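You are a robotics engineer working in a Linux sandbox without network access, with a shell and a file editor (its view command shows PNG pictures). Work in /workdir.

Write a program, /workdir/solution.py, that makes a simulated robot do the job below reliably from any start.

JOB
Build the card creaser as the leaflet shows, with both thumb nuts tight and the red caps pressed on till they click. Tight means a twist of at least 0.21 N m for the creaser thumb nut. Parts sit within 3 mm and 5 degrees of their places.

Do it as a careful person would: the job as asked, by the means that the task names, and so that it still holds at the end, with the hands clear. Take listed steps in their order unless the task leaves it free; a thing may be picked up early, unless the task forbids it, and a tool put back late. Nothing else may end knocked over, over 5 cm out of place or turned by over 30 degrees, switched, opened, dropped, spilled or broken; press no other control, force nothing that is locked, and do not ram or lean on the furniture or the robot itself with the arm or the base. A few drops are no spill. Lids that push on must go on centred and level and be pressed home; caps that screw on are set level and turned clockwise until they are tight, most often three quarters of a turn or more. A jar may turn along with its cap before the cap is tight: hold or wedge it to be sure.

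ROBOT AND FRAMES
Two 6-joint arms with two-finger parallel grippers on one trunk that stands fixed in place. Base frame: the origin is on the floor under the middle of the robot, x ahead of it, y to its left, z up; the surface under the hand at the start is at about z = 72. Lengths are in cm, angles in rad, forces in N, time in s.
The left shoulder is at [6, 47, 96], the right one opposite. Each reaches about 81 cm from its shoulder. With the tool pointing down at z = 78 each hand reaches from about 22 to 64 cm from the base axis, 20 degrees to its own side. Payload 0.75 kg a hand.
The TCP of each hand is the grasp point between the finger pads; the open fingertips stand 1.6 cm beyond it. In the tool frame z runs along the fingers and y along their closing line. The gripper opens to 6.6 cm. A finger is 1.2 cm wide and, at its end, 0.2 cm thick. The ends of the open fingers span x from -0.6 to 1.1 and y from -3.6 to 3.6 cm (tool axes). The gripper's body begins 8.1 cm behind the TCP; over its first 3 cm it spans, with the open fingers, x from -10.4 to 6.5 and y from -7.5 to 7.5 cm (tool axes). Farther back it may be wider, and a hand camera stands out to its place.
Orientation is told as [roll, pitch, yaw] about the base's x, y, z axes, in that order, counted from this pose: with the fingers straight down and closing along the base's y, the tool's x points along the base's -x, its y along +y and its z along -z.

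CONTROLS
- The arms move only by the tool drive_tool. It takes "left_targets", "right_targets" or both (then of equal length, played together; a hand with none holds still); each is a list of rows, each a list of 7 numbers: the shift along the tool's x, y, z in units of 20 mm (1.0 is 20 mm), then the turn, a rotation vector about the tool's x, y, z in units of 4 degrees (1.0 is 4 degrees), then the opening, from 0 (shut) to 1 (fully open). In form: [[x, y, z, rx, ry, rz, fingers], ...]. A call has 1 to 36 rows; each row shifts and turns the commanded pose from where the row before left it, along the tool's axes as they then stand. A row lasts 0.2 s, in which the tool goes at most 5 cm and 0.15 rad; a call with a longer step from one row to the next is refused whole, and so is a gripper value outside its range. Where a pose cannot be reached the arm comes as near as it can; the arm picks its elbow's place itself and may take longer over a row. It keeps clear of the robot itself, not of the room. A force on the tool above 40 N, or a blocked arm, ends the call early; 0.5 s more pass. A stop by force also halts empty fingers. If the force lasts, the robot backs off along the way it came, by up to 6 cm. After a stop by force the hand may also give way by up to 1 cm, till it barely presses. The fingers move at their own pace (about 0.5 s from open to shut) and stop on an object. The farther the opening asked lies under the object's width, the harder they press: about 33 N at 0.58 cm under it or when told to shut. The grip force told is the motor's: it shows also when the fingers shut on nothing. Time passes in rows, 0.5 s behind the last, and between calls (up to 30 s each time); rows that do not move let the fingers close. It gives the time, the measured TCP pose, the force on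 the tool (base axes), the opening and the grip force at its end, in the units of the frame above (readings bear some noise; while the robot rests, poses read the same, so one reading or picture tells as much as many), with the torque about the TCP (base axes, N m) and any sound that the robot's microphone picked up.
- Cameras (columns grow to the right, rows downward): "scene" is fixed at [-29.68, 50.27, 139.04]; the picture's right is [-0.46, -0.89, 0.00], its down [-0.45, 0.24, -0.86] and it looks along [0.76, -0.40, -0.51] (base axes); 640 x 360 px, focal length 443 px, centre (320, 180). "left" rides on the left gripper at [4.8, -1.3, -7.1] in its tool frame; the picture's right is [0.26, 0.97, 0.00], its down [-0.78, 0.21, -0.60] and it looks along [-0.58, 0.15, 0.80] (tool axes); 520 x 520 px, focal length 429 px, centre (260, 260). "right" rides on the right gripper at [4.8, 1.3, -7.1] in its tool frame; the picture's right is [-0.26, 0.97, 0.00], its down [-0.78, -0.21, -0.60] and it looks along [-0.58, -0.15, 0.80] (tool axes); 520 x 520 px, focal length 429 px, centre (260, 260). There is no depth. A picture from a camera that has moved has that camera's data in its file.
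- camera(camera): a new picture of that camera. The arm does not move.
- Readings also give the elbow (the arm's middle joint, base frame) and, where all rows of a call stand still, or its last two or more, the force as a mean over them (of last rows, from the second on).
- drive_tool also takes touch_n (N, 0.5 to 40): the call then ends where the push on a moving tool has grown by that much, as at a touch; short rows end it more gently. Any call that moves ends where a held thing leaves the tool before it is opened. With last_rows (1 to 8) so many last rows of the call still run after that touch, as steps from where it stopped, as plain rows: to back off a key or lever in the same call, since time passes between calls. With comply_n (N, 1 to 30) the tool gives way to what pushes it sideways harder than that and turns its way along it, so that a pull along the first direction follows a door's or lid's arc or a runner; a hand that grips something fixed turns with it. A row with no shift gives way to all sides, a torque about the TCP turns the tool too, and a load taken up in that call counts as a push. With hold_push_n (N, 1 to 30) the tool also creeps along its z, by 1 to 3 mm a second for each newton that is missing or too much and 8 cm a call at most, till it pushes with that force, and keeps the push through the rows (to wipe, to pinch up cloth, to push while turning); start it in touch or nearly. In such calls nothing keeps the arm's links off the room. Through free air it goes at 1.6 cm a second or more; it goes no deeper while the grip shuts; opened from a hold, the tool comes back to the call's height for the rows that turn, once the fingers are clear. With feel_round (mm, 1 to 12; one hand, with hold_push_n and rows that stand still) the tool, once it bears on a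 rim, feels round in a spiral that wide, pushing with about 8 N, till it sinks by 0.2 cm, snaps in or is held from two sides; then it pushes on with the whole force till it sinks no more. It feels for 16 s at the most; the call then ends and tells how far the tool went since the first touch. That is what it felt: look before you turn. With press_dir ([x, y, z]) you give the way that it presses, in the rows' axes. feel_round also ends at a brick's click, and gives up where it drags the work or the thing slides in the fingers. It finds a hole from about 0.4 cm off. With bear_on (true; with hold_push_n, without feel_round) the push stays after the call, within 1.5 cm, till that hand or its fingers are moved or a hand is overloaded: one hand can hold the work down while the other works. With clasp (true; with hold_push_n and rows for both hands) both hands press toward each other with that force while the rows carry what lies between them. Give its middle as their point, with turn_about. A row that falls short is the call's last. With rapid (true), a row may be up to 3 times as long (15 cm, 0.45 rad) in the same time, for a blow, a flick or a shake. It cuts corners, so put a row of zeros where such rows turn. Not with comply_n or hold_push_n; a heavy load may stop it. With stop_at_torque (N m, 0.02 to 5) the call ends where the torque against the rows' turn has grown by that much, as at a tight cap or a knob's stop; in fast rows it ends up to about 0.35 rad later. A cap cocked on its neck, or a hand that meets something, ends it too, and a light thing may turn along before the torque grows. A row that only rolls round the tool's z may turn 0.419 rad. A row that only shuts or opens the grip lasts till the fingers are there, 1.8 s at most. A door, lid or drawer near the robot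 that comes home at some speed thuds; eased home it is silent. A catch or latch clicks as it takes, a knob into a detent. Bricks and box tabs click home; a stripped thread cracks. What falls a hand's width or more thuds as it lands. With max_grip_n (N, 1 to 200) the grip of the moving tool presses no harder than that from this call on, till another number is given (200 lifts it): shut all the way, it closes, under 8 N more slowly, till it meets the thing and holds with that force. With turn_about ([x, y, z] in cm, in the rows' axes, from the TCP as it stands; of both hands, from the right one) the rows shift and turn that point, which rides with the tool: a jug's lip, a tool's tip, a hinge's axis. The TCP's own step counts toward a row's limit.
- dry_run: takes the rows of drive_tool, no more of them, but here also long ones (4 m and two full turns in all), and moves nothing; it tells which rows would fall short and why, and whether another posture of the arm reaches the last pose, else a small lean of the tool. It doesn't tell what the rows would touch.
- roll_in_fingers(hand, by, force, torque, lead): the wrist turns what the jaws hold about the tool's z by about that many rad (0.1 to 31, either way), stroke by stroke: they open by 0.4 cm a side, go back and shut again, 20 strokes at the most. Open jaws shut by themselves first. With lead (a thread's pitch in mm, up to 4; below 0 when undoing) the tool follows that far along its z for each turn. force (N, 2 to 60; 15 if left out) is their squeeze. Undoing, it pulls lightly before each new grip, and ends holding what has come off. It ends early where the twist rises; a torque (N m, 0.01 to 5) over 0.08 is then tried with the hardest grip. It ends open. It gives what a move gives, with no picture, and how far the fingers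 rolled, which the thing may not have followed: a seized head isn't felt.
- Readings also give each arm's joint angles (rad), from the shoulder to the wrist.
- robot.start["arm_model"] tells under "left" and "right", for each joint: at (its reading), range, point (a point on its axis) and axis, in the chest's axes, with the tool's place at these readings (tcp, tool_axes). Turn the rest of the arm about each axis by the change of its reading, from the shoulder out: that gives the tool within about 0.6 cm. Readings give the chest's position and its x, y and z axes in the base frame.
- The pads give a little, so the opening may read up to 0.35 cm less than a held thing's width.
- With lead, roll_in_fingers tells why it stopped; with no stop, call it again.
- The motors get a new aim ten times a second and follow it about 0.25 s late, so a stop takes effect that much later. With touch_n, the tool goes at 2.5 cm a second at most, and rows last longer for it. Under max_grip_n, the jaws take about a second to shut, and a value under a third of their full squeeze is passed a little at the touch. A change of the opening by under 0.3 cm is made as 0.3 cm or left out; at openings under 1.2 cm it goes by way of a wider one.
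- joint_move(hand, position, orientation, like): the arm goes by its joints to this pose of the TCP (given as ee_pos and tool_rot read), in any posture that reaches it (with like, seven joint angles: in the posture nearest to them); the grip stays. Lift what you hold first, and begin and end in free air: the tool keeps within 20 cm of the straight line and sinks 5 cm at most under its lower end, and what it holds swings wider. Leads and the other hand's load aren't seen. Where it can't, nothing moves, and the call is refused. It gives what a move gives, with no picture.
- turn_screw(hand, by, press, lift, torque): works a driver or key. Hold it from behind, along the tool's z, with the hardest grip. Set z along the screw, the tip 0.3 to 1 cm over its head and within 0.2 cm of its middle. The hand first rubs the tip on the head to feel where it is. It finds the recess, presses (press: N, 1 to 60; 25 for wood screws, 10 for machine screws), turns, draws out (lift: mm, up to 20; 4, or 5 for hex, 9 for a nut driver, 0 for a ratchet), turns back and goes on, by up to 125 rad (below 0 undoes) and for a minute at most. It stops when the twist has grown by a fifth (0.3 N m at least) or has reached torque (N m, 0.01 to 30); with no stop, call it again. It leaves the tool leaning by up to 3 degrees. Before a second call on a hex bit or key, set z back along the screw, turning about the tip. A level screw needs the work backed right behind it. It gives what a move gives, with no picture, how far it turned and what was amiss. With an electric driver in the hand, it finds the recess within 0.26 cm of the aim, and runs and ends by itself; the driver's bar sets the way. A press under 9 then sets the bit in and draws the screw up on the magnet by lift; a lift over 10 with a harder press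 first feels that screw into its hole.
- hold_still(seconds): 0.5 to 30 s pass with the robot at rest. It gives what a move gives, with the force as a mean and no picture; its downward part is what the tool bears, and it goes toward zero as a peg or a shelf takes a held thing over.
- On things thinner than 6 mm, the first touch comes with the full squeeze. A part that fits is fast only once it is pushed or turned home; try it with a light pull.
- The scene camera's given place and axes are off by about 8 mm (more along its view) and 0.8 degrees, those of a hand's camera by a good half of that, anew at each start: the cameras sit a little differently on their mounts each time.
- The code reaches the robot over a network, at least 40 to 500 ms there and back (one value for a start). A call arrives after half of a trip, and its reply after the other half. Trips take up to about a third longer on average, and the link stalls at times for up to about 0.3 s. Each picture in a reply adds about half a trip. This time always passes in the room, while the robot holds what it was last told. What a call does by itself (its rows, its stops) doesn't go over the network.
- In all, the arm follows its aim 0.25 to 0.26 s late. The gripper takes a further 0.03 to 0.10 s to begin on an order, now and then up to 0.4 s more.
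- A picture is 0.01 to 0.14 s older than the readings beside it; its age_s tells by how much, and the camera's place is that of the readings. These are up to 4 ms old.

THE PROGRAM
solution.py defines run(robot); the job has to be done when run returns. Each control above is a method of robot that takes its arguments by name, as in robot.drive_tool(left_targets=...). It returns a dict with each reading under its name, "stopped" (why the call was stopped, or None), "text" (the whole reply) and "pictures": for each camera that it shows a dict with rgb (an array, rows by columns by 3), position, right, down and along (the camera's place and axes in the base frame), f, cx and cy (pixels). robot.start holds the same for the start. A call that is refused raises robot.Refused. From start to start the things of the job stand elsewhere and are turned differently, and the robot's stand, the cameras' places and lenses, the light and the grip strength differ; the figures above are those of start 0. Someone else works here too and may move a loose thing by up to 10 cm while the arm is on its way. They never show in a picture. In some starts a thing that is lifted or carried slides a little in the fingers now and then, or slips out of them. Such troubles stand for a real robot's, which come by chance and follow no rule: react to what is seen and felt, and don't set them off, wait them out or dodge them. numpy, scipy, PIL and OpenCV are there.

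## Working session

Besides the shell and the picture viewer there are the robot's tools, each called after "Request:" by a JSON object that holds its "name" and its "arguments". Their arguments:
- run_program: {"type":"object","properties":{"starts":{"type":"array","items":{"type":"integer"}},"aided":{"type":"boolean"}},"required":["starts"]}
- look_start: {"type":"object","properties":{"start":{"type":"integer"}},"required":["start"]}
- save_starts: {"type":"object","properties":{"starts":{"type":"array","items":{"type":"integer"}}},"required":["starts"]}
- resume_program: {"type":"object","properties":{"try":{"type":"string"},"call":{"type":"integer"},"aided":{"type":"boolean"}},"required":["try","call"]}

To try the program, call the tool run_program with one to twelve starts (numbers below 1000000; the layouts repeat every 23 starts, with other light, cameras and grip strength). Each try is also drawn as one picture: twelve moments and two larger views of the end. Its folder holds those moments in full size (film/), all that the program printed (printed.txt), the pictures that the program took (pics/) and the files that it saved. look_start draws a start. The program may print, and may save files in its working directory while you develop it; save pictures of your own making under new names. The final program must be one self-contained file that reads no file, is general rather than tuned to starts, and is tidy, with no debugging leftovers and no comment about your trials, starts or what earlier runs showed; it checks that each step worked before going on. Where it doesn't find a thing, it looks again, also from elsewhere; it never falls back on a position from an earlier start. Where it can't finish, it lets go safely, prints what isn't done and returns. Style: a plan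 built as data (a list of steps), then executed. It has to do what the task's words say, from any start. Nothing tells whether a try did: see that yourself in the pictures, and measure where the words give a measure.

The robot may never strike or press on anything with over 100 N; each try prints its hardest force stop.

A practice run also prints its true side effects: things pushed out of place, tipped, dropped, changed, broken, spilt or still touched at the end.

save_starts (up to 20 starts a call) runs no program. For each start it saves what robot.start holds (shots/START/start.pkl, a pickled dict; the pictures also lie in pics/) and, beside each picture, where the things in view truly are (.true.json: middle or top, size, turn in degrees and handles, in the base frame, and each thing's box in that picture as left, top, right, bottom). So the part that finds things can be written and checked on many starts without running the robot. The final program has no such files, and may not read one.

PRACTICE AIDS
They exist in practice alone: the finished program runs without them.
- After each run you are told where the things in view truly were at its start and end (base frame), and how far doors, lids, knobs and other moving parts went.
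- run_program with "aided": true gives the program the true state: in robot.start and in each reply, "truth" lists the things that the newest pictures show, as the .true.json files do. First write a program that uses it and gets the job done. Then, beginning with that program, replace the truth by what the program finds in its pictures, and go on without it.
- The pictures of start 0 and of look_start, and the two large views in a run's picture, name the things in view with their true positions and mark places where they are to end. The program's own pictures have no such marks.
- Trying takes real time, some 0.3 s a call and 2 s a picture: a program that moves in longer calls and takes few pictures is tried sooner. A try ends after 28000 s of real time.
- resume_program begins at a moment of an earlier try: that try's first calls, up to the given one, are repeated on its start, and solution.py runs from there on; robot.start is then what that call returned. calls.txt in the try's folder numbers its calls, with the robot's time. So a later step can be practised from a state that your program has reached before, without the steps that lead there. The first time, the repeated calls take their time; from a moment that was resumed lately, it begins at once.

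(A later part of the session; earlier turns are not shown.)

```bash
cd /workdir && cat src/h_find.py src/c_parts.py
```

```text
# ---------------------------------------------------------------- finding parts

SURE, LIKELY = 0.72, 0.45


@dataclass(eq=False)
class Part:
    kind: Kind
    pose: np.ndarray
    score: float = 1.0

    @property
    def shape(self):
        return self.kind.shape

    @property
    def centre(self):
        return self.pose[:3, 3]

    @property
    def axis(self):
        return self.pose[:3, 2]


def rests(kind):
    """The ways in which a part may lie about: the heights at which its outline shows, and its rotations."""
    half, yaws = kind.shape.half, about(2, np.radians(np.arange(0, 180, 6)))
    if kind is GUIDE:
        return [(BOARD_Z + np.array([3.5, 6, 8.2]), yaws)]
    if kind is BRIDGE:
        return [([BOARD_Z + 2 * half[2]], yaws)]
    levels = np.array([0.2, 2 * half[2]] if kind is SLEEVE else [1.5 * half[2]])
    return [(BOARD_Z + levels, np.eye(3)[None]), ([TABLE_Z + 1.5 * half[0]], yaws[::2] @ about(1, np.pi / 2))]


def colour_map(kind, views, ground):
    """How like the kind's colour each point looks, with near and steep views counting most."""
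    votes, weights = 0, 1e-5
    for view in views:
        sight = view.eye - ground
        weight = view.shows(ground) * sight[..., 2] ** 2 / (sight ** 2).sum(-1) ** 2
        votes, weights = votes + weight * view.pick(view.likeness(kind), view.project(ground)), weights + weight
    return (votes / weights).astype(np.float32)


def colour_seeds(kind, views, low, high, count):
    """Poses between two corners at which the views agree on a patch of the part's colour and outline."""
    seeds, step = [], 0.4
    xs, ys = (np.arange(low[k] - 4, high[k] + 4, step) for k in (0, 1))
    grid = np.stack(np.broadcast_arrays(xs[:, None], ys, 0), -1)
    for levels, rotations in rests(kind):
        likeness, matches = np.mean([colour_map(kind, views, grid + z * Z) for z in levels], 0), []
        for rotation in rotations:
            size = int(norm(kind.shape.half) / step) + 4
            patch = np.zeros((2 * size + 1,) * 2, np.uint8)
            corners = (kind.shape.corners @ rotation.T)[:, 1::-1] / step * 0.9 + size
            cv2.fillConvexPoly(patch, cv2.convexHull(np.round(corners).astype(np.int32)), 1)
            rim = cv2.dilate(patch, np.ones((7, 7))) - cv2.dilate(patch, np.ones((3, 3)))
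            matches.append(cv2.filter2D(likeness, -1, patch / patch.sum() - rim / rim.sum(), borderType=cv2.BORDER_CONSTANT))
        match, best = np.max(matches, 0), np.argmax(matches, 0)
        peaks = (match >= cv2.dilate(match, np.ones((7, 7)))) & (match > 0.08)
        peaks &= ((grid[..., :2] > low) & (grid[..., :2] < high)).all(-1)
        for cell in sorted(zip(*np.nonzero(peaks)), key=lambda cell: -match[cell])[:count]:
            seeds.append(pose(grid[cell] + np.mean(levels) * Z, rotations[best[cell]]))
    return seeds


def best_views(views, point, count):
    """The nearest and steepest views of a point, from sides as different as can be."""
    views, chosen = [view for view in views if view.shows(point)], []
    while views and len(chosen) < count:
        def worth(view):
            sight = view.eye - point
            apart = min([angle(sight, other.eye - point) for other in chosen] + [0.6])
            return (0.2 + apart) * (0.3 + unit(sight)[2]) / norm(sight) * view.shows(point + circle(0, 1.5, 1)[0]).mean()
        chosen.append(max(views, key=worth))
        views.remove(chosen[-1])
    return chosen


def stand_on(ground, shape, rotation, point):
    """The pose in which a shape, let down over a point, first meets the table or one of the ground's blocks."""
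    corners = shape.corners @ rotation.T
    corners = np.vstack([corners, *((corners + np.roll(corners[::-1], k, 0)) / 2 for k in range(2))]) + (*point[:2], 0)
    return pose((*point[:2], (floor_under(ground, corners) - corners[:, 2]).max()), rotation)


def floor_under(ground, points):
    heights = np.full(points.shape[:-1], TABLE_Z)
    for thing in ground:
        own = apply(inverse(thing.pose), points)
        for low, high in thing.shape.blocks:
            over = ((own[..., :2] > low[:2]) & (own[..., :2] < high[:2])).all(-1)
            heights = np.where(over, np.maximum(heights, thing.pose[2, 3] + high[2]), heights)
    return heights


def ways_to_lie(kind, seed, ground):
    """Starting poses for a fit: as the seed has it, leaning from a step in the ground, and each of these upside down."""
    centre, half = seed[:3, 3], kind.shape.half
    around = circle(np.zeros(3), half.max(), half.max() / 3)[0]
    downhill = -(floor_under(ground, centre + around) - TABLE_Z) @ around
    starts = [stand_on(ground, kind.shape, seed[:3, :3], centre)]
    if norm(downhill) > 0.1 and kind is not SLEEVE:
        upright = seed[:3, :3] if kind is BRIDGE else np.eye(3)
        for lean in {BRIDGE: (0.15, 0.35), WHEEL: (0.45,)}.get(kind, (0.6, 1.0)):
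            tilted = turn(np.cross(Z, unit(downhill)) * lean) @ upright
            starts.append(pose((*centre[:2], BOARD_Z + 0.3), tilted))
    return starts if kind.reversible else starts + [start @ pose(rotation=about(0, np.pi)) for start in starts]


def groove_match(kind, place, views):
    """How well the views agree, from 0 to 1, that an axle has a dark band where its groove is."""
    votes = []
    for view in views:
        x, y, _ = apply(inverse(place), view.eye)
        side = 0.5 * about(2, np.arctan2(y, x) + np.linspace(-0.7, 0.7, 9)) @ X
        bands = np.array([apply(place, side + (kind.height / 2 - below) * Z) for below in (0.95, 0.6, 0.27, 0)])
        if view.shows(bands).all():
            shank, groove, *head = view.pick(view.image, view.project(bands)).mean((1, 2)) + 3
            votes.append(np.tanh(5 * (np.log(min(shank, max(head)) / groove) - 0.12)))
    return 0.5 + 0.5 * np.mean(votes or 0)


def colour_match(kind, place, views, others):
    """How much of what the views show at the part's top has its colour. Steel mirrors, so an axle is told by its groove."""
    if kind is AXLE:
        return groove_match(kind, place, views)
    points, likeness = apply(place, 0.8 * kind.shape.corners), []
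    points = points[points[:, 2] > points[:, 2].max() - 0.3 * np.ptp(points[:, 2])]
    for view in views:
        likeness += list(view.pick(view.likeness(kind), view.project(points[view.sees(points, others)])))
    return float(np.mean(likeness)) if likeness else 0.0


def mouth_match(place, views):
    """How well the views agree, from 0 to 1, that a cap is dark in the middle of its open end and of that end only."""
    votes, weights = 0, 0.1
    for view in views:
        sight = unit(view.eye - place[:3, 3]) @ place[:3, 2]
        middle, rim = (apply(place, circle(np.copysign(0.88, sight) * Z, radius, 0.15)[0]) for radius in (0.22, 0.75))
        if abs(sight) > 0.3 and view.shows(middle).all():
            middle, rim = (np.median(view.pick(view.image, view.project(points))[:, 0]) + 1 for points in (middle, rim))
            votes, weights = votes - sight * np.tanh(6 * (np.log(rim / middle) - 0.22)), weights + abs(sight)
    return 0.5 + 0.5 * votes / weights


def fit_part(kind, starts, views, others, slack=2):
    """The part that fits the views best from one of the starting poses; its score is about 1 when all agrees."""
    parts = []
    for start in starts:
        in_rack = kind in (AXLE, GUIDE) and start[2, 2] ** 2 > 0.99
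        leeway = (1, 1, 0.03, 0.005, 0.005, 0.3) if in_rack else (1, 1, 0.3, 0.3, 0.3, 0.3)
        fit = fit_edges(kind.shape, start, views, (12, 9, 6, 4, 3, 2, 1.5, 1), leeway, others, slack=slack)
        edges = fit.support + 0.25 * (fit.hole - 0.6) + (0.3 * (mouth_match(fit.pose, views) - 0.9) if kind is CAP else 0)
        parts.append(Part(kind, fit.pose, edges * min(1, colour_match(kind, fit.pose, views, others) / 0.4)))
    return max(parts, key=lambda part: part.score)


def find_parts(kind, views, low, high, ground, others, count):
    """Up to count parts of a kind between two corners, apart from the things already known; the surest first."""
    def apart(place, things):
        return all(thing.shape.distance(apply(inverse(thing.pose), place[:3, 3])) > 0.2 for thing in things)

    solid, parts, doubtful = [thing for thing in others if thing.shape is not BOARD], [], []
    trials = [ways_to_lie(kind, seed, ground) for seed in colour_seeds(kind, views, low, high, count + 10)]
    for shifts in ([0 * X], 0.7 * np.array([X, -X, Y, -Y])):
        for starts in trials:
            if len(parts) < count and apart(starts[0], parts):
                part = fit_part(kind, [shifted(start, shift) for start in starts for shift in shifts],
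                                best_views(views, starts[0][:3, 3], 3), others + parts)
                lowest, highest = (stand_on(under, kind.shape, part.pose[:3, :3], part.centre)[2, 3] for under in ([], ground))
                astray = max(lowest - part.centre[2], part.centre[2] - highest, 0.6) - 0.6
                part.score *= np.exp(-0.5 * (astray / 0.3) ** 2) * apart(part.pose, solid + parts)
                (parts if part.score > SURE else doubtful).append(part)
    for part in sorted(doubtful, key=lambda part: -part.score):
        if len(parts) < count and part.score > LIKELY and apart(part.pose, parts):
            parts.append(part)
    return sorted(parts, key=lambda part: -part.score)


def find_rack(views, low, high, others):
    """The pose of the rack that holds the axles and the guide, found by the guide's colour; or None."""
    fits = []
    for seed in colour_seeds(GUIDE, views, low, high, 3):
        guide = pose((*seed[:2, 3], RACK_TOP + GUIDE_IN_RACK[2]), seed[:3, :3])
        guide = fit_part(GUIDE, [spun(guide, by) for by in (0, 0.5, -0.5)], best_views(views, guide[:3, 3], 3), others).pose
        for by in (0, np.pi):
            rotation = about(2, heading_of(guide) + by)
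            start = pose((*(guide[:3, 3] - rotation @ GUIDE_IN_RACK)[:2], RACK_TOP), rotation)
            fits.append(fit_edges(FULL_RACK, start, best_views(views, start[:3, 3], 4), (14, 12, 9, 6, 4, 3, 2, 1.5, 1),
                                  (1, 1, 0.2, 0.01, 0.01, 0.2), others, 6, slack=2))
    best = max(fits, key=lambda fit: fit.support, default=Fit(None))
    return best.pose if best.support > 0.5 else None


# ---------------------------------------------------------------- the things of the job

AXLE_Y, POST_Y, POST_TOP = 2.2, 7.5, 9.85
SLOT = np.array([-4.78, -1.205])


def outline(low, high):
    corners = [(low[0], low[1], 0), (low[0], high[1], 0), (high[0], high[1], 0), (high[0], low[1], 0)]
    return list(zip(corners, corners[1:] + corners[:1]))


BASE = Shape(blocks=[((-7.18, -9.48, -1.55), (3.96, 9.48, 0))],
             turned=[(0, y, [(0.39, 0, False), (0.39, POST_TOP - 0.2, False), (0.295, POST_TOP, True)])
                     for y in (POST_Y, -POST_Y)],
             holes=[(0, y, 0, 0.58) for y in (AXLE_Y, -AXLE_Y)],
             lines=outline(SLOT - (1.715, 0.296), SLOT + (1.715, 0.296)))
BOARD = Shape(blocks=[((-13.2, -38.0, TABLE_Z - PLATE_Z), (16.8, 38.0, BOARD_Z - PLATE_Z))])


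@dataclass(eq=False)
class Kind:
    """A sort of part.

    tones: its colours, each as a middle and a spread in the logs of brightness, red/green and green/blue,
    all counted from the colour of the base
    holds: the points (x, z) at which it may be gripped, the best first; the fingers close along its y
    depth: how far the fingertips may go past a hold
    rights_itself: the lean from which it settles upright when it is let go
    """
    name: str
    count: int
    shape: Shape
    tones: list
    holds: tuple = ((0, 0), (0, 0.3))
    depth: float = 1.0
    rights_itself: float = 0.0
    reversible: bool = True

    @property
    def width(self):
        return 2 * self.shape.half[1]

    @property
    def height(self):
        return 2 * self.shape.half[2]

    @property
    def spins(self):
        """The turns about its axis that leave it looking the same."""
        return np.radians(np.arange(0, 360, 15 if self.shape.turned else 180))


def sharp(*profile):
    return [(r, z, True) for r, z in profile]


AXLE = Kind("axle", 2, round_shape(sharp((0.5, -5.25), (0.5, 4.56), (0.5, 4.84), (0.5, 5.05), (0.33, 5.25))),
            [((0.4, 0.12, 0.14), (0.8, 0.13, 0.14))], holds=((0, 0), (0, 2)), reversible=False)
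WHEEL = Kind("wheel", 5, round_shape(sharp((1.32, -0.7), (1.32, -0.49), (2.57, -0.49), (2.57, 0.49), (1.32, 0.49),
                                           (1.32, 0.7)), 0.52),
             [((-0.1, -0.42, -0.45), (0.6, 0.17, 0.15))], rights_itself=0.55)
RING = Kind("ring", 5, round_shape(sharp((1.4, -0.66), (1.4, 0.66)), 0.52),
            [((0.72, 0.1, 0.12), (0.35, 0.06, 0.06))], rights_itself=0.7)
SLEEVE = Kind("sleeve", 2, round_shape(sharp((1.19, -3.52), (1.19, 3.52)), 0.43),
              [((-0.8, 0.05, 0.04), (0.45, 0.06, 0.07)), ((-1.15, 0.22, 0.26), (0.3, 0.09, 0.1))], holds=((0, 1.2), (0, 2.4)))
BRIDGE = Kind("bridge", 1, block_shape((9.2, 1.7, 0.49), [(-POST_Y, 0.42), (-AXLE_Y, 0.52), (AXLE_Y, 0.52), (POST_Y, 0.42)]),
              [((-0.05, 0.7, 0.78), (0.5, 0.13, 0.25))], holds=tuple((x, 0.25) for x in (0, 2, -2, 4, -4, 6, -6, 8, -8)), depth=0.5)
CAP = Kind("cap", 2, round_shape([(r, z, False) for r, z in ((0.92, -0.9), (0.98, -0.84), (0.98, 0.63), (0.86, 0.78), (0.64, 0.9))],
                                 0.53, (0,)),
           [((-0.2, 1.25, 0.12), (0.5, 0.3, 0.16))], rights_itself=0.36, reversible=False)
NUT = Kind("nut", 2, round_shape(sharp((0.8, -0.8), (0.8, -0.3), (1.46, -0.3), (1.46, 0.8)), 0.46),
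           [((-0.2, 0.36, 1.1), (0.7, 0.13, 0.3))], holds=((0, 0.2), (0, 0.45)), rights_itself=0.36, reversible=False)
GUIDE = Kind("guide", 1, block_shape((1.6, 0.25, 4.0)), [((0.1, 0.22, 1.2), (0.6, 0.1, 0.3))], holds=((0, 1), (0, 2.5)))
PEG = Kind("axle tip", 2, round_shape([(0.5, -1.0, False), *sharp((0.5, 0.31), (0.5, 0.59), (0.5, 0.8), (0.33, 1.0))]), [],
           holds=((0, 0),), reversible=False)
LOOSE_KINDS = (WHEEL, RING, BRIDGE, CAP, NUT, SLEEVE)

RACK_TOP = 76.0
GUIDE_IN_RACK, AXLES_IN_RACK = np.array([0, -6.5, 1.8]), np.array([(0, 6.0, 3.05), (0, 0, 3.05)])
RACK = Shape(blocks=[((-2.77, -9.9, BOARD_Z - RACK_TOP), (2.77, 8.95, 0))])
FULL_RACK = Shape(blocks=RACK.blocks + [(GUIDE_IN_RACK - GUIDE.shape.half, GUIDE_IN_RACK + GUIDE.shape.half)],
                  turned=[(x, y, [(0.5, 0, False), (0.5, z + 5.05, True)]) for x, y, z in AXLES_IN_RACK])
```

```bash
cd /workdir && cat src/i_plan.py src/e_arm.py
```

```text
# ---------------------------------------------------------------- planning grips

FINGER_TIP = np.array([0.337, 0, 1.6])
TILTS = np.radians(np.arange(-140, 141, 10))
DEPTHS = np.array([1.0, 0.7, 0.5, 0.35, 0.2, 0.1])
HOVER, OVER_SEAT, SHOVE_RUN_UP, STROKE_STEP = 4.5, 3.0, 1.6, np.radians(2.5)
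FLIP = pose(rotation=about(0, np.pi))


@dataclass
class Seat:
    """A place that a part is brought to from above.

    entry: how much higher than at the end it is when it meets its hole, axle or post
    fall: from how high it may be let go
    tip: how far it leans then
    work_left: the cost of the further moves that it needs from there
    """
    pose: np.ndarray
    entry: float = 0.0
    fall: float = 0.0
    tip: float = 0.0
    work_left: float = 0.0


def open_gap(kind, play=1.8):
    return round(min(kind.width + play, OPEN_GAP), 1)


def backed(tools, by):
    """Tool poses drawn back along their fingers."""
    return shifted(tools, -np.asarray(by)[..., None] * tools[..., :3, 2])


@functools.cache
def grips(kind):
    """Tool poses in a part's frame, with the fingertips just at a hold, and what speaks against each."""
    poses = np.array([pose((x, 0, z), facing(0, tilt)) @ pose(-FINGER_TIP) for x, z in kind.holds for tilt in TILTS])
    costs = np.add.outer([0] + [max(0.3, 0.15 * abs(x)) for x, _ in kind.holds[1:]], 0.3 * (TILTS < -0.1)).ravel()
    balls = gripper_balls(open_gap(kind))
    body = balls[balls[:, 2] < -7]
    room = np.array([(kind.shape.distance(apply(backed(grip, -1), body[:, :3])) - body[:, 3]).min() for grip in poses])
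    return poses[room > 0.3], costs[room > 0.3]


def posture_cost(links, *stations):
    """How awkward it is for an arm to pass through these poses; the first is the one that it works at."""
    lean, roll = np.arccos(np.clip(-stations[0][..., 2, 2], -1, 1)), np.abs(stations[0][..., 2, 1])
    strain = np.max([links.strain(links.joints(tools)) for tools in stations], 0)
    return np.where((lean < 1.15) & (roll < 0.65), strain + lean ** 2 + 3 * roll ** 2, np.inf)


def room_cost(room):
    return np.where(room > 0.12, 3 * np.maximum(0.8 - room, 0) ** 2, np.inf)


@dataclass
class Pick:
    """A way to take a part: the tool's pose, the side and the opening to come with, and which of the kind's grips results.

    frame is the part's pose, spun or flipped to suit that grip.
    """
    cost: float
    tool: np.ndarray
    frame: np.ndarray
    back: np.ndarray
    gap: float
    grip: int


def squared_up(in_hand):
    """A part's pose in the tool frame once the closing fingers have turned its sides flat against their pads."""
    return pose(FINGER_TIP, turn_onto(in_hand[:3, 1], Y)) @ pose(-FINGER_TIP) @ in_hand


def picks_at(links, kind, place, things, play, skew):
    """The best pick for each grip, with so much play between the open fingers and the hand turned by skew."""
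    poses, costs = grips(kind)
    holds = (poses @ pose(FINGER_TIP))[:, :3, 3]
    poses = pose(holds, turn(skew)) @ pose(-holds) @ poses
    frames = np.concatenate([spun(place @ side, kind.spins) for side in (pose(), FLIP)[:1 + kind.reversible]])
    tools = frames @ poses[:, None]
    cost = posture_cost(links, backed(tools, -0.5), shifted(tools, 4 * Z)) + costs[:, None]
    gap = open_gap(kind, play + 3 * norm(skew))
    balls, left = gripper_balls(gap), np.isfinite(cost)
    for depth in DEPTHS[DEPTHS <= kind.depth]:
        pads = [(backed(poses, -depth) @ pose(FINGER_TIP + (0, side * (kind.width / 2 - 0.25), -0.1)))[:, :3, 3] for side in (1, -1)]
        fits = left & (np.max([kind.shape.distance(pad) for pad in pads], 0) < -0.04)[:, None]
        fits[fits] = clearance(backed(tools[fits], -depth), balls[balls[:, 2] > 0], things, 1) > 0.12
        tools[fits], left = backed(tools[fits], -depth), left & ~fits
        cost[fits] += 3 * max(0.5 - depth, 0) ** 2
    cost[left] = np.inf
    left = np.isfinite(cost)
    cost[left] += room_cost(clearance(tools[left], balls[balls[:, 2] <= 0], things, 1))
    ways = np.array([-tools[..., :3, 2], np.broadcast_to(Z, cost.shape + (3,))])
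    cost = np.array([cost, cost + 0.6]) + 0.5 * (1.8 - play) + 4 * norm(skew)
    for by in (HOVER / 2, HOVER):
        left = np.isfinite(cost)
        cost[left] += room_cost(clearance(shifted(np.array([tools, tools])[left], by * ways[left]), balls, things, 1))
    best = [(way, grip, k) for grip in range(len(poses)) for way, k in [divmod(cost[:, grip].argmin(), len(frames))]]
    return [Pick(cost[way, grip, k], tools[grip, k], frames[k], ways[way, grip, k], gap, grip) for way, grip, k in best
            if np.isfinite(cost[way, grip, k])]


def pick_options(links, kind, place, things, thorough=True):
    """The ways to take a part from a place; narrow openings and skewed grips come in only where no easy way is."""
    skews = [way * by * X for way in (1, -1) for by in (0.2, 0.4)]
    if kind is BRIDGE:
        skews = [(roll, 0, way * by) for way in (1, -1) for by in (0.2, 0.4, 0.6) for roll in (0, 0.12, -0.12)]
    picks = []
    for tier in [[(1.8, 0 * X)], [(0.9, 0 * X)], [(0.9, skew) for skew in skews]][:3 if thorough else 1]:
        if min([pick.cost for pick in picks], default=np.inf) > 1.8:
            picks += [pick for play, skew in tier for pick in picks_at(links, kind, place, things, play, np.array(skew))]
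    return picks


def seat_options(links, kind, seat, poses, things):
    """For each grip, the cost of the best way to bring a part to a seat, that tool pose, and how far over it to let go."""
    tipped = about(1, seat.tip)
    tipped = pose((np.abs(tipped[2]) @ kind.shape.half - kind.height / 2) * Z, tipped)
    tools = spun(seat.pose, kind.spins) @ tipped @ poses[:, None]
    cost = posture_cost(links, tools, shifted(tools, (seat.entry + OVER_SEAT) * Z))
    lean, off_centre = np.arccos(np.clip(-tools[..., 2, 2], -1, 1)), np.abs((poses @ pose(FINGER_TIP))[:, :1, 3])
    cost += bool(seat.entry) * (6 * np.maximum(lean - 0.55, 0) + 3 * np.maximum(off_centre - 4.5, 0))
    balls, drop = gripper_balls(open_gap(kind, 0.8)), np.zeros(cost.shape)
    heights = np.r_[np.linspace(seat.entry + 2, 1, int(seat.entry) + 2), 0.5, 0]
    going = np.isfinite(cost)
    for height, above in zip(heights, np.r_[np.inf, heights]):
        room = np.full(cost.shape, np.inf)
        room[going] = clearance(shifted(tools[going], height * Z), balls, things, 1)
        stopped = room < 0.12
        drop[stopped], going = above, going & ~stopped
        cost[going] += room_cost(room[going]) / len(heights) * 3
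    cost = np.where(drop <= seat.fall, cost + 0.5 * drop + abs(seat.tip), np.inf)
    best = np.arange(len(poses)), cost.argmin(1)
    return cost[best], tools[best], drop[best]


def widest_stroke(links, hub, gap, things):
    """The cost and the tool poses of the best clockwise sweep of the fingertips round an upright axis through the hub.

    A leaning hand moves all of the arm as it goes round, so its sweeps are kept to a quarter turn.
    """
    strokes, headings = [(np.inf, None)], np.arange(2 * np.pi, -2 * np.pi, -STROKE_STEP)
    for lean in np.radians([0, 12, 20, 28, 36, 44]):
        tools = pose(hub + 0.5 * np.sin(lean) * Z, facing(headings, lean)) @ pose((-0.15, 0, -FINGER_TIP[2]))
        joints = links.joints(tools)
        strain = links.strain(joints)
        good = np.isfinite(strain) & np.isfinite(links.strain(links.joints(backed(tools, 3)))) & (np.abs(joints[:, 5]) < 2.6)
        good[good] = clearance(tools[good], gripper_balls(gap), things, 1) > 0.1
        for run in np.split(np.arange(len(good)), np.flatnonzero(~good)):
            if len(run) > 17 and run[0] > 0 and run[-1] < len(good) - 1:
                count = min(len(run) - 1, 37 if lean else 127)
                first = run[1] + np.convolve(strain[run[1:]], np.ones(count), "valid").argmin()
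                strokes.append((3 * lean + 40 / count, tools[first:first + count]))
    return min(strokes, key=lambda stroke: stroke[0])


@dataclass
class Shove:
    """A level push on a part with the shut fingertips: where it starts, its way, and the pose that the part is likely to end in.

    hooked tells that the fingertips pull by a hole in the part's top; else they start beside the part.
    """
    start: np.ndarray
    way: np.ndarray
    place: np.ndarray
    hooked: bool = False


def slid(part, point, way):
    """The pose of a part that lies flat after one of its points has been led along a way."""
    place, spread = part.pose, np.mean(((apply(part.pose, part.shape.corners) - part.centre)[:, :2] ** 2).sum(1)) / 3
    for share in np.arange(0, 1, 0.1):
        lever = np.cross(Z, point + share * way - place[:3, 3])
        shift = np.linalg.solve(np.eye(3) + np.outer(lever, lever) / spread, 0.1 * way)
        place = nudged(place, np.r_[shift, 0, 0, lever @ shift / spread])
    return place


def shoves(part, ground):
    """The pushes that may be tried on a part. The bridge may also be pulled to where it lies flat, though not up a step."""
    corners = apply(part.pose, part.shape.corners) - part.centre
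    for heading in heading_of(part.pose) + np.radians(np.arange(0, 360, 90 if part.shape.blocks else 45)):
        way, across = turn(heading * Z).T[:2]
        depth, width = (-corners @ way).max(), (corners @ across).max()
        for offset, length in itertools.product(np.array([0, 0.35, -0.35, 0.7, -0.7] if width > 3 else [0]) * width, (3.5, 7)):
            point = part.centre + offset * across - depth * way
            start = point - SHOVE_RUN_UP * way
            start[2] = floor_under(ground, start + np.outer(np.arange(length + SHOVE_RUN_UP), way)).max() + 0.25
            yield Shove(start, (length + SHOVE_RUN_UP - 0.4) * way, slid(part, point, length * way))
    mouths = [np.array(hole[:3]) for hole in part.shape.holes if part.kind is BRIDGE and hole[2] * part.axis[2] > 0]
    for mouth, way, length in itertools.product(mouths, circle(0, 1, 0.5)[0], (3, 5.5)):
        start = apply(part.pose, mouth)
        place = slid(part, start, length * way)
        around = face_points(-part.shape.half - 0.6, part.shape.half + 0.6, 2)
        floors = floor_under(ground, apply(place, around))
        if np.ptp(floors) < 0.1 and floors.max() < part.centre[2] + corners[:, 2].min() + 0.4:
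            yield Shove(start, length * way + (floors.max() + part.kind.height - start[2]) * Z,
                        levelled(place, floors.max() + part.kind.height / 2), True)


def best_shove_pose(links, shove, part, things):
    """The cost and the tool's pose for the start of a shove."""
    reach, way = shove.start - links.shoulder, shove.way
    headings, leans = (a.ravel() for a in np.meshgrid(np.arctan2(reach[1], reach[0]) + np.radians(np.arange(-60, 61, 15)),
                                                      np.radians(np.arange(20 * shove.hooked, 51, 10))))
    if shove.hooked:
        tools = pose(shove.start, facing(headings, leans)) @ pose(-FINGER_TIP - 0.42 * X)
    else:
        tools = pose(shove.start + 0.5 * np.sin(leans)[:, None] * Z, facing(headings, leans)) @ pose(-FINGER_TIP)
    cost = posture_cost(links, tools, shifted(tools, way), shifted(tools, HOVER * Z), shifted(tools, way + HOVER * Z))
    cost[(tools[:, :3, 2] @ unit(way) < -0.3) & (not shove.hooked)] = np.inf
    for shift, obstacles in ((0, things + [part] * (not shove.hooked)), (way / 2, things), (way, things)):
        left = np.isfinite(cost)
        cost[left] += room_cost(clearance(shifted(tools[left], shift + 0.3 * shove.hooked * Z), gripper_balls(0), obstacles, 1)) / 3
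    return cost.min(), tools[cost.argmin()]


def resting_places(kind, board, arms, things):
    """Roomy places on the board that suit one arm or both, for each way in which a part can be put down."""
    yaws = about(2, np.radians(np.arange(0, 360, 45)))
    upright, lying = np.eye(3)[None], yaws @ about(1, np.pi / 2)
    rotations = {WHEEL: upright, RING: upright, SLEEVE: [*upright, *lying[:4]], BRIDGE: yaws[:4], AXLE: lying,
                 GUIDE: [*yaws[:4], *lying[:4]]}.get(kind, [*upright, FLIP[:3, :3], *lying])
    (low, high), = BOARD.blocks
    grid = apply(board.pose, np.array(list(itertools.product(np.arange(low[0], high[0]), np.arange(low[1], high[1]), high[2:]))))
    reaches = np.array([np.linalg.norm((grid - arm.links.shoulder)[:, :2], axis=1) for arm in arms])
    strains = np.maximum(np.abs(np.vstack([reaches, reaches.max(0)]) - 44) - 6, 0) / 6
    seats = []
    for rotation in rotations:
        points = part_balls(kind, pose(rotation=rotation))[:, :3]
        lift, points = -points[:, 2].min() * Z, grid[:, None] + points[::len(points) // 40 + 1] * (1, 1, 0) + 0.7 * Z
        room = np.min([thing.shape.distance(apply(inverse(thing.pose), points)) for thing in things if thing is not board], 0).min(1)
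        room = np.where(BOARD.distance(apply(inverse(board.pose), points)).max(1) < 0.71, room, 0)
        inset = np.minimum(*np.abs(apply(inverse(board.pose), grid)[:, :2] - np.array([low, high])[:, None, :2])).min(1)
        cost = np.where(room > 1.2, 0.1 * np.maximum(6.5 - room, 0) ** 2 + 0.1 * np.maximum(6 - inset, 0) ** 2, np.inf) + strains ** 2
        tips = {0, kind.rights_itself, -kind.rights_itself} if rotation[2, 2] > 0.9 else {0}
        seats += [Seat(pose(grid[k] + lift, rotation), fall=0.5 * (kind is not GUIDE), tip=tip)
                  for k in set(cost.argmin(1)) if np.isfinite(cost[0, k]) for tip in tips]
    return seats


# ---------------------------------------------------------------- driving an arm

ROW_SHIFT, ROW_TURN, CALL_ROWS = 2.0, np.radians(4), 36


def picture_pose(picture):
    axes = np.array([picture["right"], picture["down"], picture["along"]]).T
    return pose(picture["position"], Rotation.from_matrix(axes).as_matrix())


def between(start, end, count):
    """Evenly spaced poses on the straight way from start to end."""
    change, shares = difference(end, start), np.linspace(0, 1, count)[:, None]
    return pose(start[:3, 3] + shares * change[:3], turn(shares * change[3:]) @ start[:3, :3])


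def steps_of(poses):
    """Shift and turn from each pose to the next, in the axes of the former."""
    steps = inverse(poses[:-1]) @ poses[1:]
    return steps[:, :3, 3], rotvec(steps[:, :3, :3])


class Arm:
    """One arm, worked in true joints: the motors' readings plus an offset that calibration finds.

    A soft joint stays behind its command by its sag, and by its play against the way it last moved;
    at rest it slowly creeps out of that play. Commands lead the wanted joints by as much.
    """
    CREEP_SECONDS = 40
    FINE_JOINTS = [1, 3, 4, 5]
    STIFFNESS = np.array([250, 250, 250, 75, 75, 30])

    def __init__(self, robot, hand):
        self.robot, self.hand = robot, hand
        self.links = Links(robot.start["arm_model"][hand], robot.start["chest position"])
        self.offset, self.sag, self.lead = np.zeros((3, 6))
        self.reply, self.opening, self.touching, self.snapped = robot.start, OPEN_GAP, False, False
        self.held, self.in_hand = None, None
        self.wait(1.5)
        self.command = self.read
        self.given_mount = inverse(self.tool) @ picture_pose(robot.camera(camera=hand)["pictures"][hand])
        self.mount = self.given_mount

    def note(self, reply):
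        self.lead = self.lead * np.exp((self.reply["clock"] - reply["clock"]) / self.CREEP_SECONDS)
        self.reply = reply
        self.read = self.links.from_readings(reply[self.hand + "_joint angles"], reply[self.hand + "_ee_pos"])
        self.gap = reply[self.hand + "_finger_gap"]
        self.force, self.twist = np.array(reply[self.hand + "_contact_force"]), reply[self.hand + "_torque"][2]
        self.snapped |= "snap" in str(reply.get("heard")) or "click" in str(reply.get("heard"))
        if self.held is not None:
            self.held.pose = self.tool @ self.in_hand

    @property
    def joints(self):
        return self.read + self.offset

    @property
    def tool(self):
        return self.links.tool(self.joints)

    @property
    def play(self):
        reach = norm((self.tool[:3, 3] - self.links.shoulder)[:2])
        return np.array([3.0, 0.23 * reach, 6.0, 2.2, 2.6, 2.5]) * 1e-3

    @property
    def balls(self):
        """Balls round the gripper and what it holds."""
        balls = gripper_balls(round(max(self.gap, self.opening), 1))
        return balls if self.held is None else np.vstack([balls, part_balls(self.held.kind, self.in_hand)])

    def wait(self, seconds):
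        self.note(self.robot.hold_still(seconds=seconds))

    def send(self, commands, **options):
        """Plays one row for each commanded posture."""
        shifts, turns = steps_of(self.links.tool(np.vstack([self.command, commands])))
        rows = np.c_[shifts / ROW_SHIFT, turns / ROW_TURN, np.full(len(shifts), np.clip(self.opening / OPEN_GAP, 0, 1))]
        try:
            self.note(self.robot.drive_tool(**{self.hand + "_targets": rows.tolist()}, **options))
        except self.robot.Refused as refusal:
            raise Setback(f"the robot refused a move ({refusal})") from refusal
        cut_short = bool(self.reply["stopped"]) or any("out of reach" in key for key in self.reply)
        self.command, self.lead = (self.read, np.zeros(6)) if cut_short else (commands[-1], self.lead)
        if self.held is not None and self.gap < 0.15:
            lost, self.held = self.held, None
            lost.score = 0
            raise Setback(f"the {lost.kind.name} isn't in the fingers")
        if cut_short and not options:
            raise Setback(f"the {self.hand} arm was stopped on its way")

    def follow(self, path, speed, **options):
        """Moves through postures, the first being the present one, easing in and out at up to speed cm a row."""
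        if not self.touching:
            self.sag = self.command - (path[0] - self.offset) - self.lead * self.play
        leads = np.array(list(itertools.accumulate(
            np.diff(path, axis=0), lambda lead, step: np.clip(lead + step / 1e-3, -1, 1), initial=self.lead)))
        commands = np.vstack([self.command, path - self.offset + self.sag + leads * self.play])
        shifts, turns = steps_of(self.links.tool(commands))
        way = np.r_[0, np.cumsum(np.maximum(np.linalg.norm(shifts, axis=1), 27 * np.linalg.norm(turns, axis=1)) + 1e-9)]
        count = int(1.6 * way[-1] / speed) + 2
        calls = -(-count // (CALL_ROWS - 1))
        ease = (1 - np.cos(np.linspace(0, np.pi, -(-count // calls) + 1))) / 2
        for call in range(calls):
            marks = (call + np.r_[ease[1:], 1]) / calls * way[-1]
            self.send(np.stack([np.interp(marks, way, column) for column in commands.T], 1), **options)
            if self.reply["stopped"]:
                return
        self.lead = leads[-1]

    def glide(self, goal, speed=0.8):
        """Moves the tool straight to a pose. A turn too small to be made reliably is left out."""
        start = self.tool
        if norm(difference(goal, start)[3:]) < 0.009:
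            start = pose(start[:3, 3], goal[:3, :3])
        self.follow(self.links.joints(between(start, goal, 25)), speed)

    def nudge(self, goal, speed=0.3):
        """A short move to a pose's place and heading by the shoulder's lift and the wrist, which is steadier than by all joints."""
        change, wanted = np.zeros(6), [0, 1, 2, 5]
        change[self.FINE_JOINTS] = np.linalg.solve(self.links.jacobian(self.joints)[np.ix_(wanted, self.FINE_JOINTS)],
                                                   difference(goal, self.tool)[wanted])
        self.follow(np.linspace(self.joints, self.joints + change, 8), speed)

    def settle(self, goal, sideways, upward, heading=0.03, tries=4):
        """Brings the tool to a pose, to within so much."""
        for _ in range(tries):
            miss = difference(goal, self.tool)
            if norm(miss[:2]) > 0.4 or abs(miss[2]) > 1 or norm(miss[3:5]) > 0.025:
                self.glide(goal, 0.5)
            elif norm(miss[:2]) > sideways or abs(miss[2]) > upward or abs(miss[5]) > heading:
                self.nudge(goal)

    def press(self, newtons, sway=0.0):
        """Leans straight down by so much more, each joint giving way under its own share of the load.

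        With sway it then leans that hard to all sides in turn, twice round, to work loose what sticks.
        """
        forces = np.linspace(0 * Z, -newtons * Z, int(abs(newtons) / 1.5) + 3)[1:]
        round_trip = forces[-1] + sway * np.tile(circle(0, 1, 0.75)[0], (2 * bool(sway), 1))
        forces = np.vstack([forces, round_trip, forces[-1], forces[-1]])
        self.send(self.command + forces @ self.links.jacobian(self.joints)[:3] / 100 / self.STIFFNESS)

    def set_fingers(self, opening):
        self.opening = opening
        self.send(np.tile(self.command, (2, 1)))

    def look(self):
        self.wait(0.5)
        return View(self.robot.camera(camera=self.hand)["pictures"][self.hand], self)
```

```bash
cd /workdir && cat t64.py && cat ed.py && cat src/f_view.py | sed -n 1,170p
```

```text
"""tips offline"""
from t52 import *
from multiprocessing import Pool
def one(run):
    b=bench_of(run,'stock');N=notes(run);out=[];b.leans={1:0*X,-1:0*X};W=[]
    for n,(i,t,k) in enumerate(N):
        if t=='creaser': base=k['pose']
        if t!='tip': continue
        v=view_at(run,i,b);p=apply(inverse(base),k['pose'][:3,3]);side=int(np.sign(p[1]));old=p[:2]-(0,side*2.2)
        T=[];lib.trace=lambda *a,**k:T.append(a);ok=b.sight_tip(side,v,base);W.append(T[-1][4])
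        c=[apply(inverse(base),np.array(x['centre'])) for x in v.truth if 'steel' in x['name']];c=[x for x in c if abs(x[1]-side*2.2)<1 and abs(x[0])<1]
        if not ok or len(T)>1 or norm(T[-1][5]-old)>0.1: out.append(f"{run[-2:]} {i} {ok} "+' / '.join(f'{a[2]:.2f} {a[3]} w{a[4]:.2f} {a[5].round(2)}' for a in T)+f" old {old.round(2)} true {(2*(c[0][:2]-(0,side*2.2))).round(1) if c else None}")
    return out,W
if __name__=='__main__':
  A=[]
  with Pool(2) as p:
    for o,W in p.imap(one,sorted(os.path.basename(r) for r in glob.glob('runs/041_*'))): A+=W;o and print('\n'.join(o))
  print(len(A),np.percentile(A,[1,5,25,50,75]))
def _p(f): return '/workdir/src/'+f+('' if f.endswith('.py') else '.py')
def sub(f,a,b):
    s=open(_p(f)).read();assert s.count(a)==1,(f,s.count(a),a);open(_p(f),'w').write(s.replace(a,b))
def swap(f,start,end,new):
    s=open(_p(f)).read();i=s.index(start);j=s.index(end,i+1) if end else len(s);open(_p(f),'w').write(s[:i]+new+s[j:])


# ---------------------------------------------------------------- pictures

class View:
    """A hand camera's picture, with the posture it was taken in."""

    def __init__(self, picture, arm):
        self.image = cv2.GaussianBlur(picture["rgb"].astype(np.float32), (0, 0), 0.6)
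        self.focal, self.centre = picture["f"], np.array([picture["cx"], picture["cy"]]) - 0.5
        self.arm, self.gap, self.likenesses = arm, arm.gap, {}
        self.read = arm.links.joints(picture_pose(picture) @ inverse(arm.given_mount))
        self.refresh()

    def refresh(self):
        """Places the camera by the arm's present calibration and masks the fingers."""
        self.tool = self.arm.links.tool(self.read + self.arm.offset)
        self.camera, self.fingers = self.tool @ self.arm.mount, {}
        for side in (1, -1):
            covered = np.zeros(self.image.shape[:2], np.uint8)
            corners = self.project(finger_corners(self.gap, side, 3), self.arm.mount)
            cv2.fillConvexPoly(covered, cv2.convexHull(corners.astype(np.int32)), 1)
            self.fingers[side] = cv2.dilate(covered, np.ones((9, 9))) > 0

    def moved(self, tool):
        """This view's geometry for another pose of the tool, to tell what would show from there."""
        view = copy.copy(self)
        view.tool, view.camera = tool, tool @ self.arm.mount
        return view

    @property
    def eye(self):
        return self.camera[:3, 3]

    def project(self, points, camera=None):
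        camera = self.camera if camera is None else camera
        seen = (points - camera[:3, 3]) @ camera[:3, :3]
        return seen[..., :2] / np.maximum(seen[..., 2:], 0.5) * self.focal + self.centre

    def ray(self, pixels):
        flat = (np.asarray(pixels, float) - self.centre) / self.focal
        return unit(np.concatenate([flat, np.ones_like(flat[..., :1])], -1) @ self.camera[:3, :3].T)

    def on_plane(self, pixels, z):
        rays = self.ray(pixels)
        return self.eye + rays * (z - self.eye[2]) / np.minimum(rays[..., 2:], -0.05)

    def inside(self, pixels, border=3):
        return ((pixels > border) & (pixels < np.array(self.image.shape[1::-1]) - 1 - border)).all(-1)

    def pick(self, array, pixels):
        columns, rows = np.moveaxis(np.clip(pixels + 0.5, 0, np.array(self.image.shape[1::-1]) - 1).astype(int), -1, 0)
        return array[rows, columns]

    def shows(self, points):
        """Which of the points are in the picture; a line of sight that stays between the pads passes the fingers."""
        pixels, aside = self.project(points), (points - self.tool[:3, 3]) @ self.tool[:3, 1]
        shown = self.inside(pixels) & ((points - self.eye) @ self.camera[:3, 2] > 1)
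        for side, covered in self.fingers.items():
            shown &= ~self.pick(covered, pixels) | (np.maximum(side * aside - 0.2, side * self.arm.mount[1, 3]) < self.gap / 2)
        return shown

    def sees(self, points, others):
        """Which of the points show in the picture and aren't hidden by other things."""
        seen = self.shows(points)
        for other in others:
            back = inverse(other.pose)
            own, eye = apply(back, points), apply(back, self.eye)
            if len(own) and other.shape.may_hide(own, eye):
                seen &= ~other.shape.hides(own, eye, skin=-0.03)
        return seen

    def likeness(self, kind):
        """For each pixel, how like the kind's colour it is, from 0 to 1."""
        if kind not in self.likenesses:
            colours = np.log(self.image / self.arm.grey + 0.05)
            tones = colours @ np.array([[1 / 3, 1, 0], [1 / 3, -1, 1], [1 / 3, 0, -1]], np.float32)
            apart = np.min([(((tones - middle) / spread) ** 2).sum(-1) for middle, spread in np.float32(kind.tones)], 0)
            self.likenesses[kind] = np.exp(-0.5 * apart).astype(np.float16)
        return self.likenesses[kind]

    def find_edges(self, points, tangents, reach, camera=None, slip=0):
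        """Searches across projected edge points for the picture's edges, about reach pixels far.

        Gives the pixels, the ways searched, how far along these an edge lies, and its strength from 0 to 1.
        """
        pixels = self.project(points, camera)
        along = unit(self.project(points + 0.01 * tangents, camera) - pixels)
        pixels, across = pixels + slip, along[:, ::-1] * (1, -1)
        ticks = np.arange(-int(2 * reach + 3), int(2 * reach + 3) + 1)
        line = (pixels[:, None] + ticks[:, None] * across[:, None]).astype(np.float32)
        colours = sum(cv2.remap(self.image, line + (side * along[:, None]).astype(np.float32), None, cv2.INTER_LINEAR,
                                borderMode=cv2.BORDER_REPLICATE) for side in (-1.5, 0, 1.5)) / 3
        slope = np.linalg.norm(colours[:, 2:] - colours[:, :-2], axis=2)
        before, here, after, ticks = slope[:, :-2], slope[:, 1:-1], slope[:, 2:], ticks[2:-2]
        faint = 4 + 0.22 * colours.mean((1, 2))[:, None]
        strength = np.where((here >= before) & (here > after) & (here > faint / 3), here / (here + faint), 0)
        best = np.arange(len(points)), (strength * np.exp(-0.5 * (ticks / reach) ** 2)).argmax(1)
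        fine = 0.5 * (before - after)[best] / np.minimum((before - 2 * here + after)[best], -1e-6)
        return pixels, across, ticks[best[1]] + np.clip(fine, -1, 1), strength[best]

    def leverage(self, points, across):
        """How far points move across their edges, in pixels, for each cm they shift."""
        seen = (points - self.eye) @ self.camera[:3, :3]
        inward = -(across * seen[:, :2]).sum(1) / seen[:, 2]
        return (np.c_[across, inward] * self.focal / seen[:, 2:]) @ self.camera[:3, :3].T


@dataclass
class Fit:
    """A pose fitted to pictures, and the number of edge points that it rests on.

    support is the share of these points at which an edge was found; hole is that share among the points
    round holes, and level among those that tell how high the shape is.
    """
    pose: np.ndarray
    count: int = 0
    support: float = 0.0
    hole: float = 0.0
    level: float = 0.0


def visible_edges(shape, place, view, others, spacing):
    eye = apply(inverse(place), view.eye)
    points, tangents, holes = shape.edges(eye, spacing * norm(eye) / view.focal)
    points, tangents = apply(place, points), tangents @ place[:3, :3].T
    seen = view.sees(points, others)
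    return points[seen], tangents[seen], holes[seen]


def fit_edges(shape, start, views, reaches, leeway, others=(), spacing=4, slack=0.01, axes=np.eye(3)):
    """Moves a shape from a starting pose till its edges lie on those of the pictures.

    leeway tells how far it may be expected to shift along and turn about the axes, and slack by how many
    pixels each picture may be off as a whole; others are things that may hide the shape.
    """
    place, slips = start, np.zeros((len(views), 2))
    turned = block_diag(axes, axes, np.eye(slips.size))
    stiffness = turned / np.square(np.r_[leeway, np.repeat(np.broadcast_to(slack, len(views)), 2)]) @ turned.T
    for reach in reaches:
        rows = []
        for view, slip, own in zip(views, slips, np.eye(len(views))):
            points, tangents, holes = visible_edges(shape, place, view, others, spacing)
            if len(points):
                _, across, offsets, strength = view.find_edges(points, tangents, reach, slip=slip)
                lever = view.leverage(points, across)
                rows.append(np.c_[lever, np.cross(points - place[:3, 3], lever), np.kron(own, across),
                                  offsets, strength, holes])
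        if not rows:
            return Fit(start)
        rows = np.vstack(rows)
        jacobian, (offsets, strength, holes), change = rows[:, :-3], rows[:, -3:].T, np.zeros(len(stiffness))
        gone = np.r_[difference(place, start), slips.ravel()]
        for _ in range(3):
            misses = offsets - jacobian @ change
            weights = strength / (1 + (misses / reach) ** 2) ** 2 / max(reach, 1) ** 2
            change += np.linalg.solve(jacobian.T @ (jacobian * weights[:, None]) + stiffness,
                                      jacobian.T @ (weights * misses) - stiffness @ (gone + change))
        place, slips = nudged(place, change), slips + change[6:].reshape(-1, 2)
    found = np.minimum(strength / 0.4, 1) * np.exp(-0.5 * ((offsets - jacobian @ change) / 0.8) ** 2)
    lifts = jacobian[:, 2] ** 2
    return Fit(place, len(found), found.mean(), (found @ holes + 1.8) / (holes.sum() + 3), found @ lifts / (lifts.sum() + 300))
```

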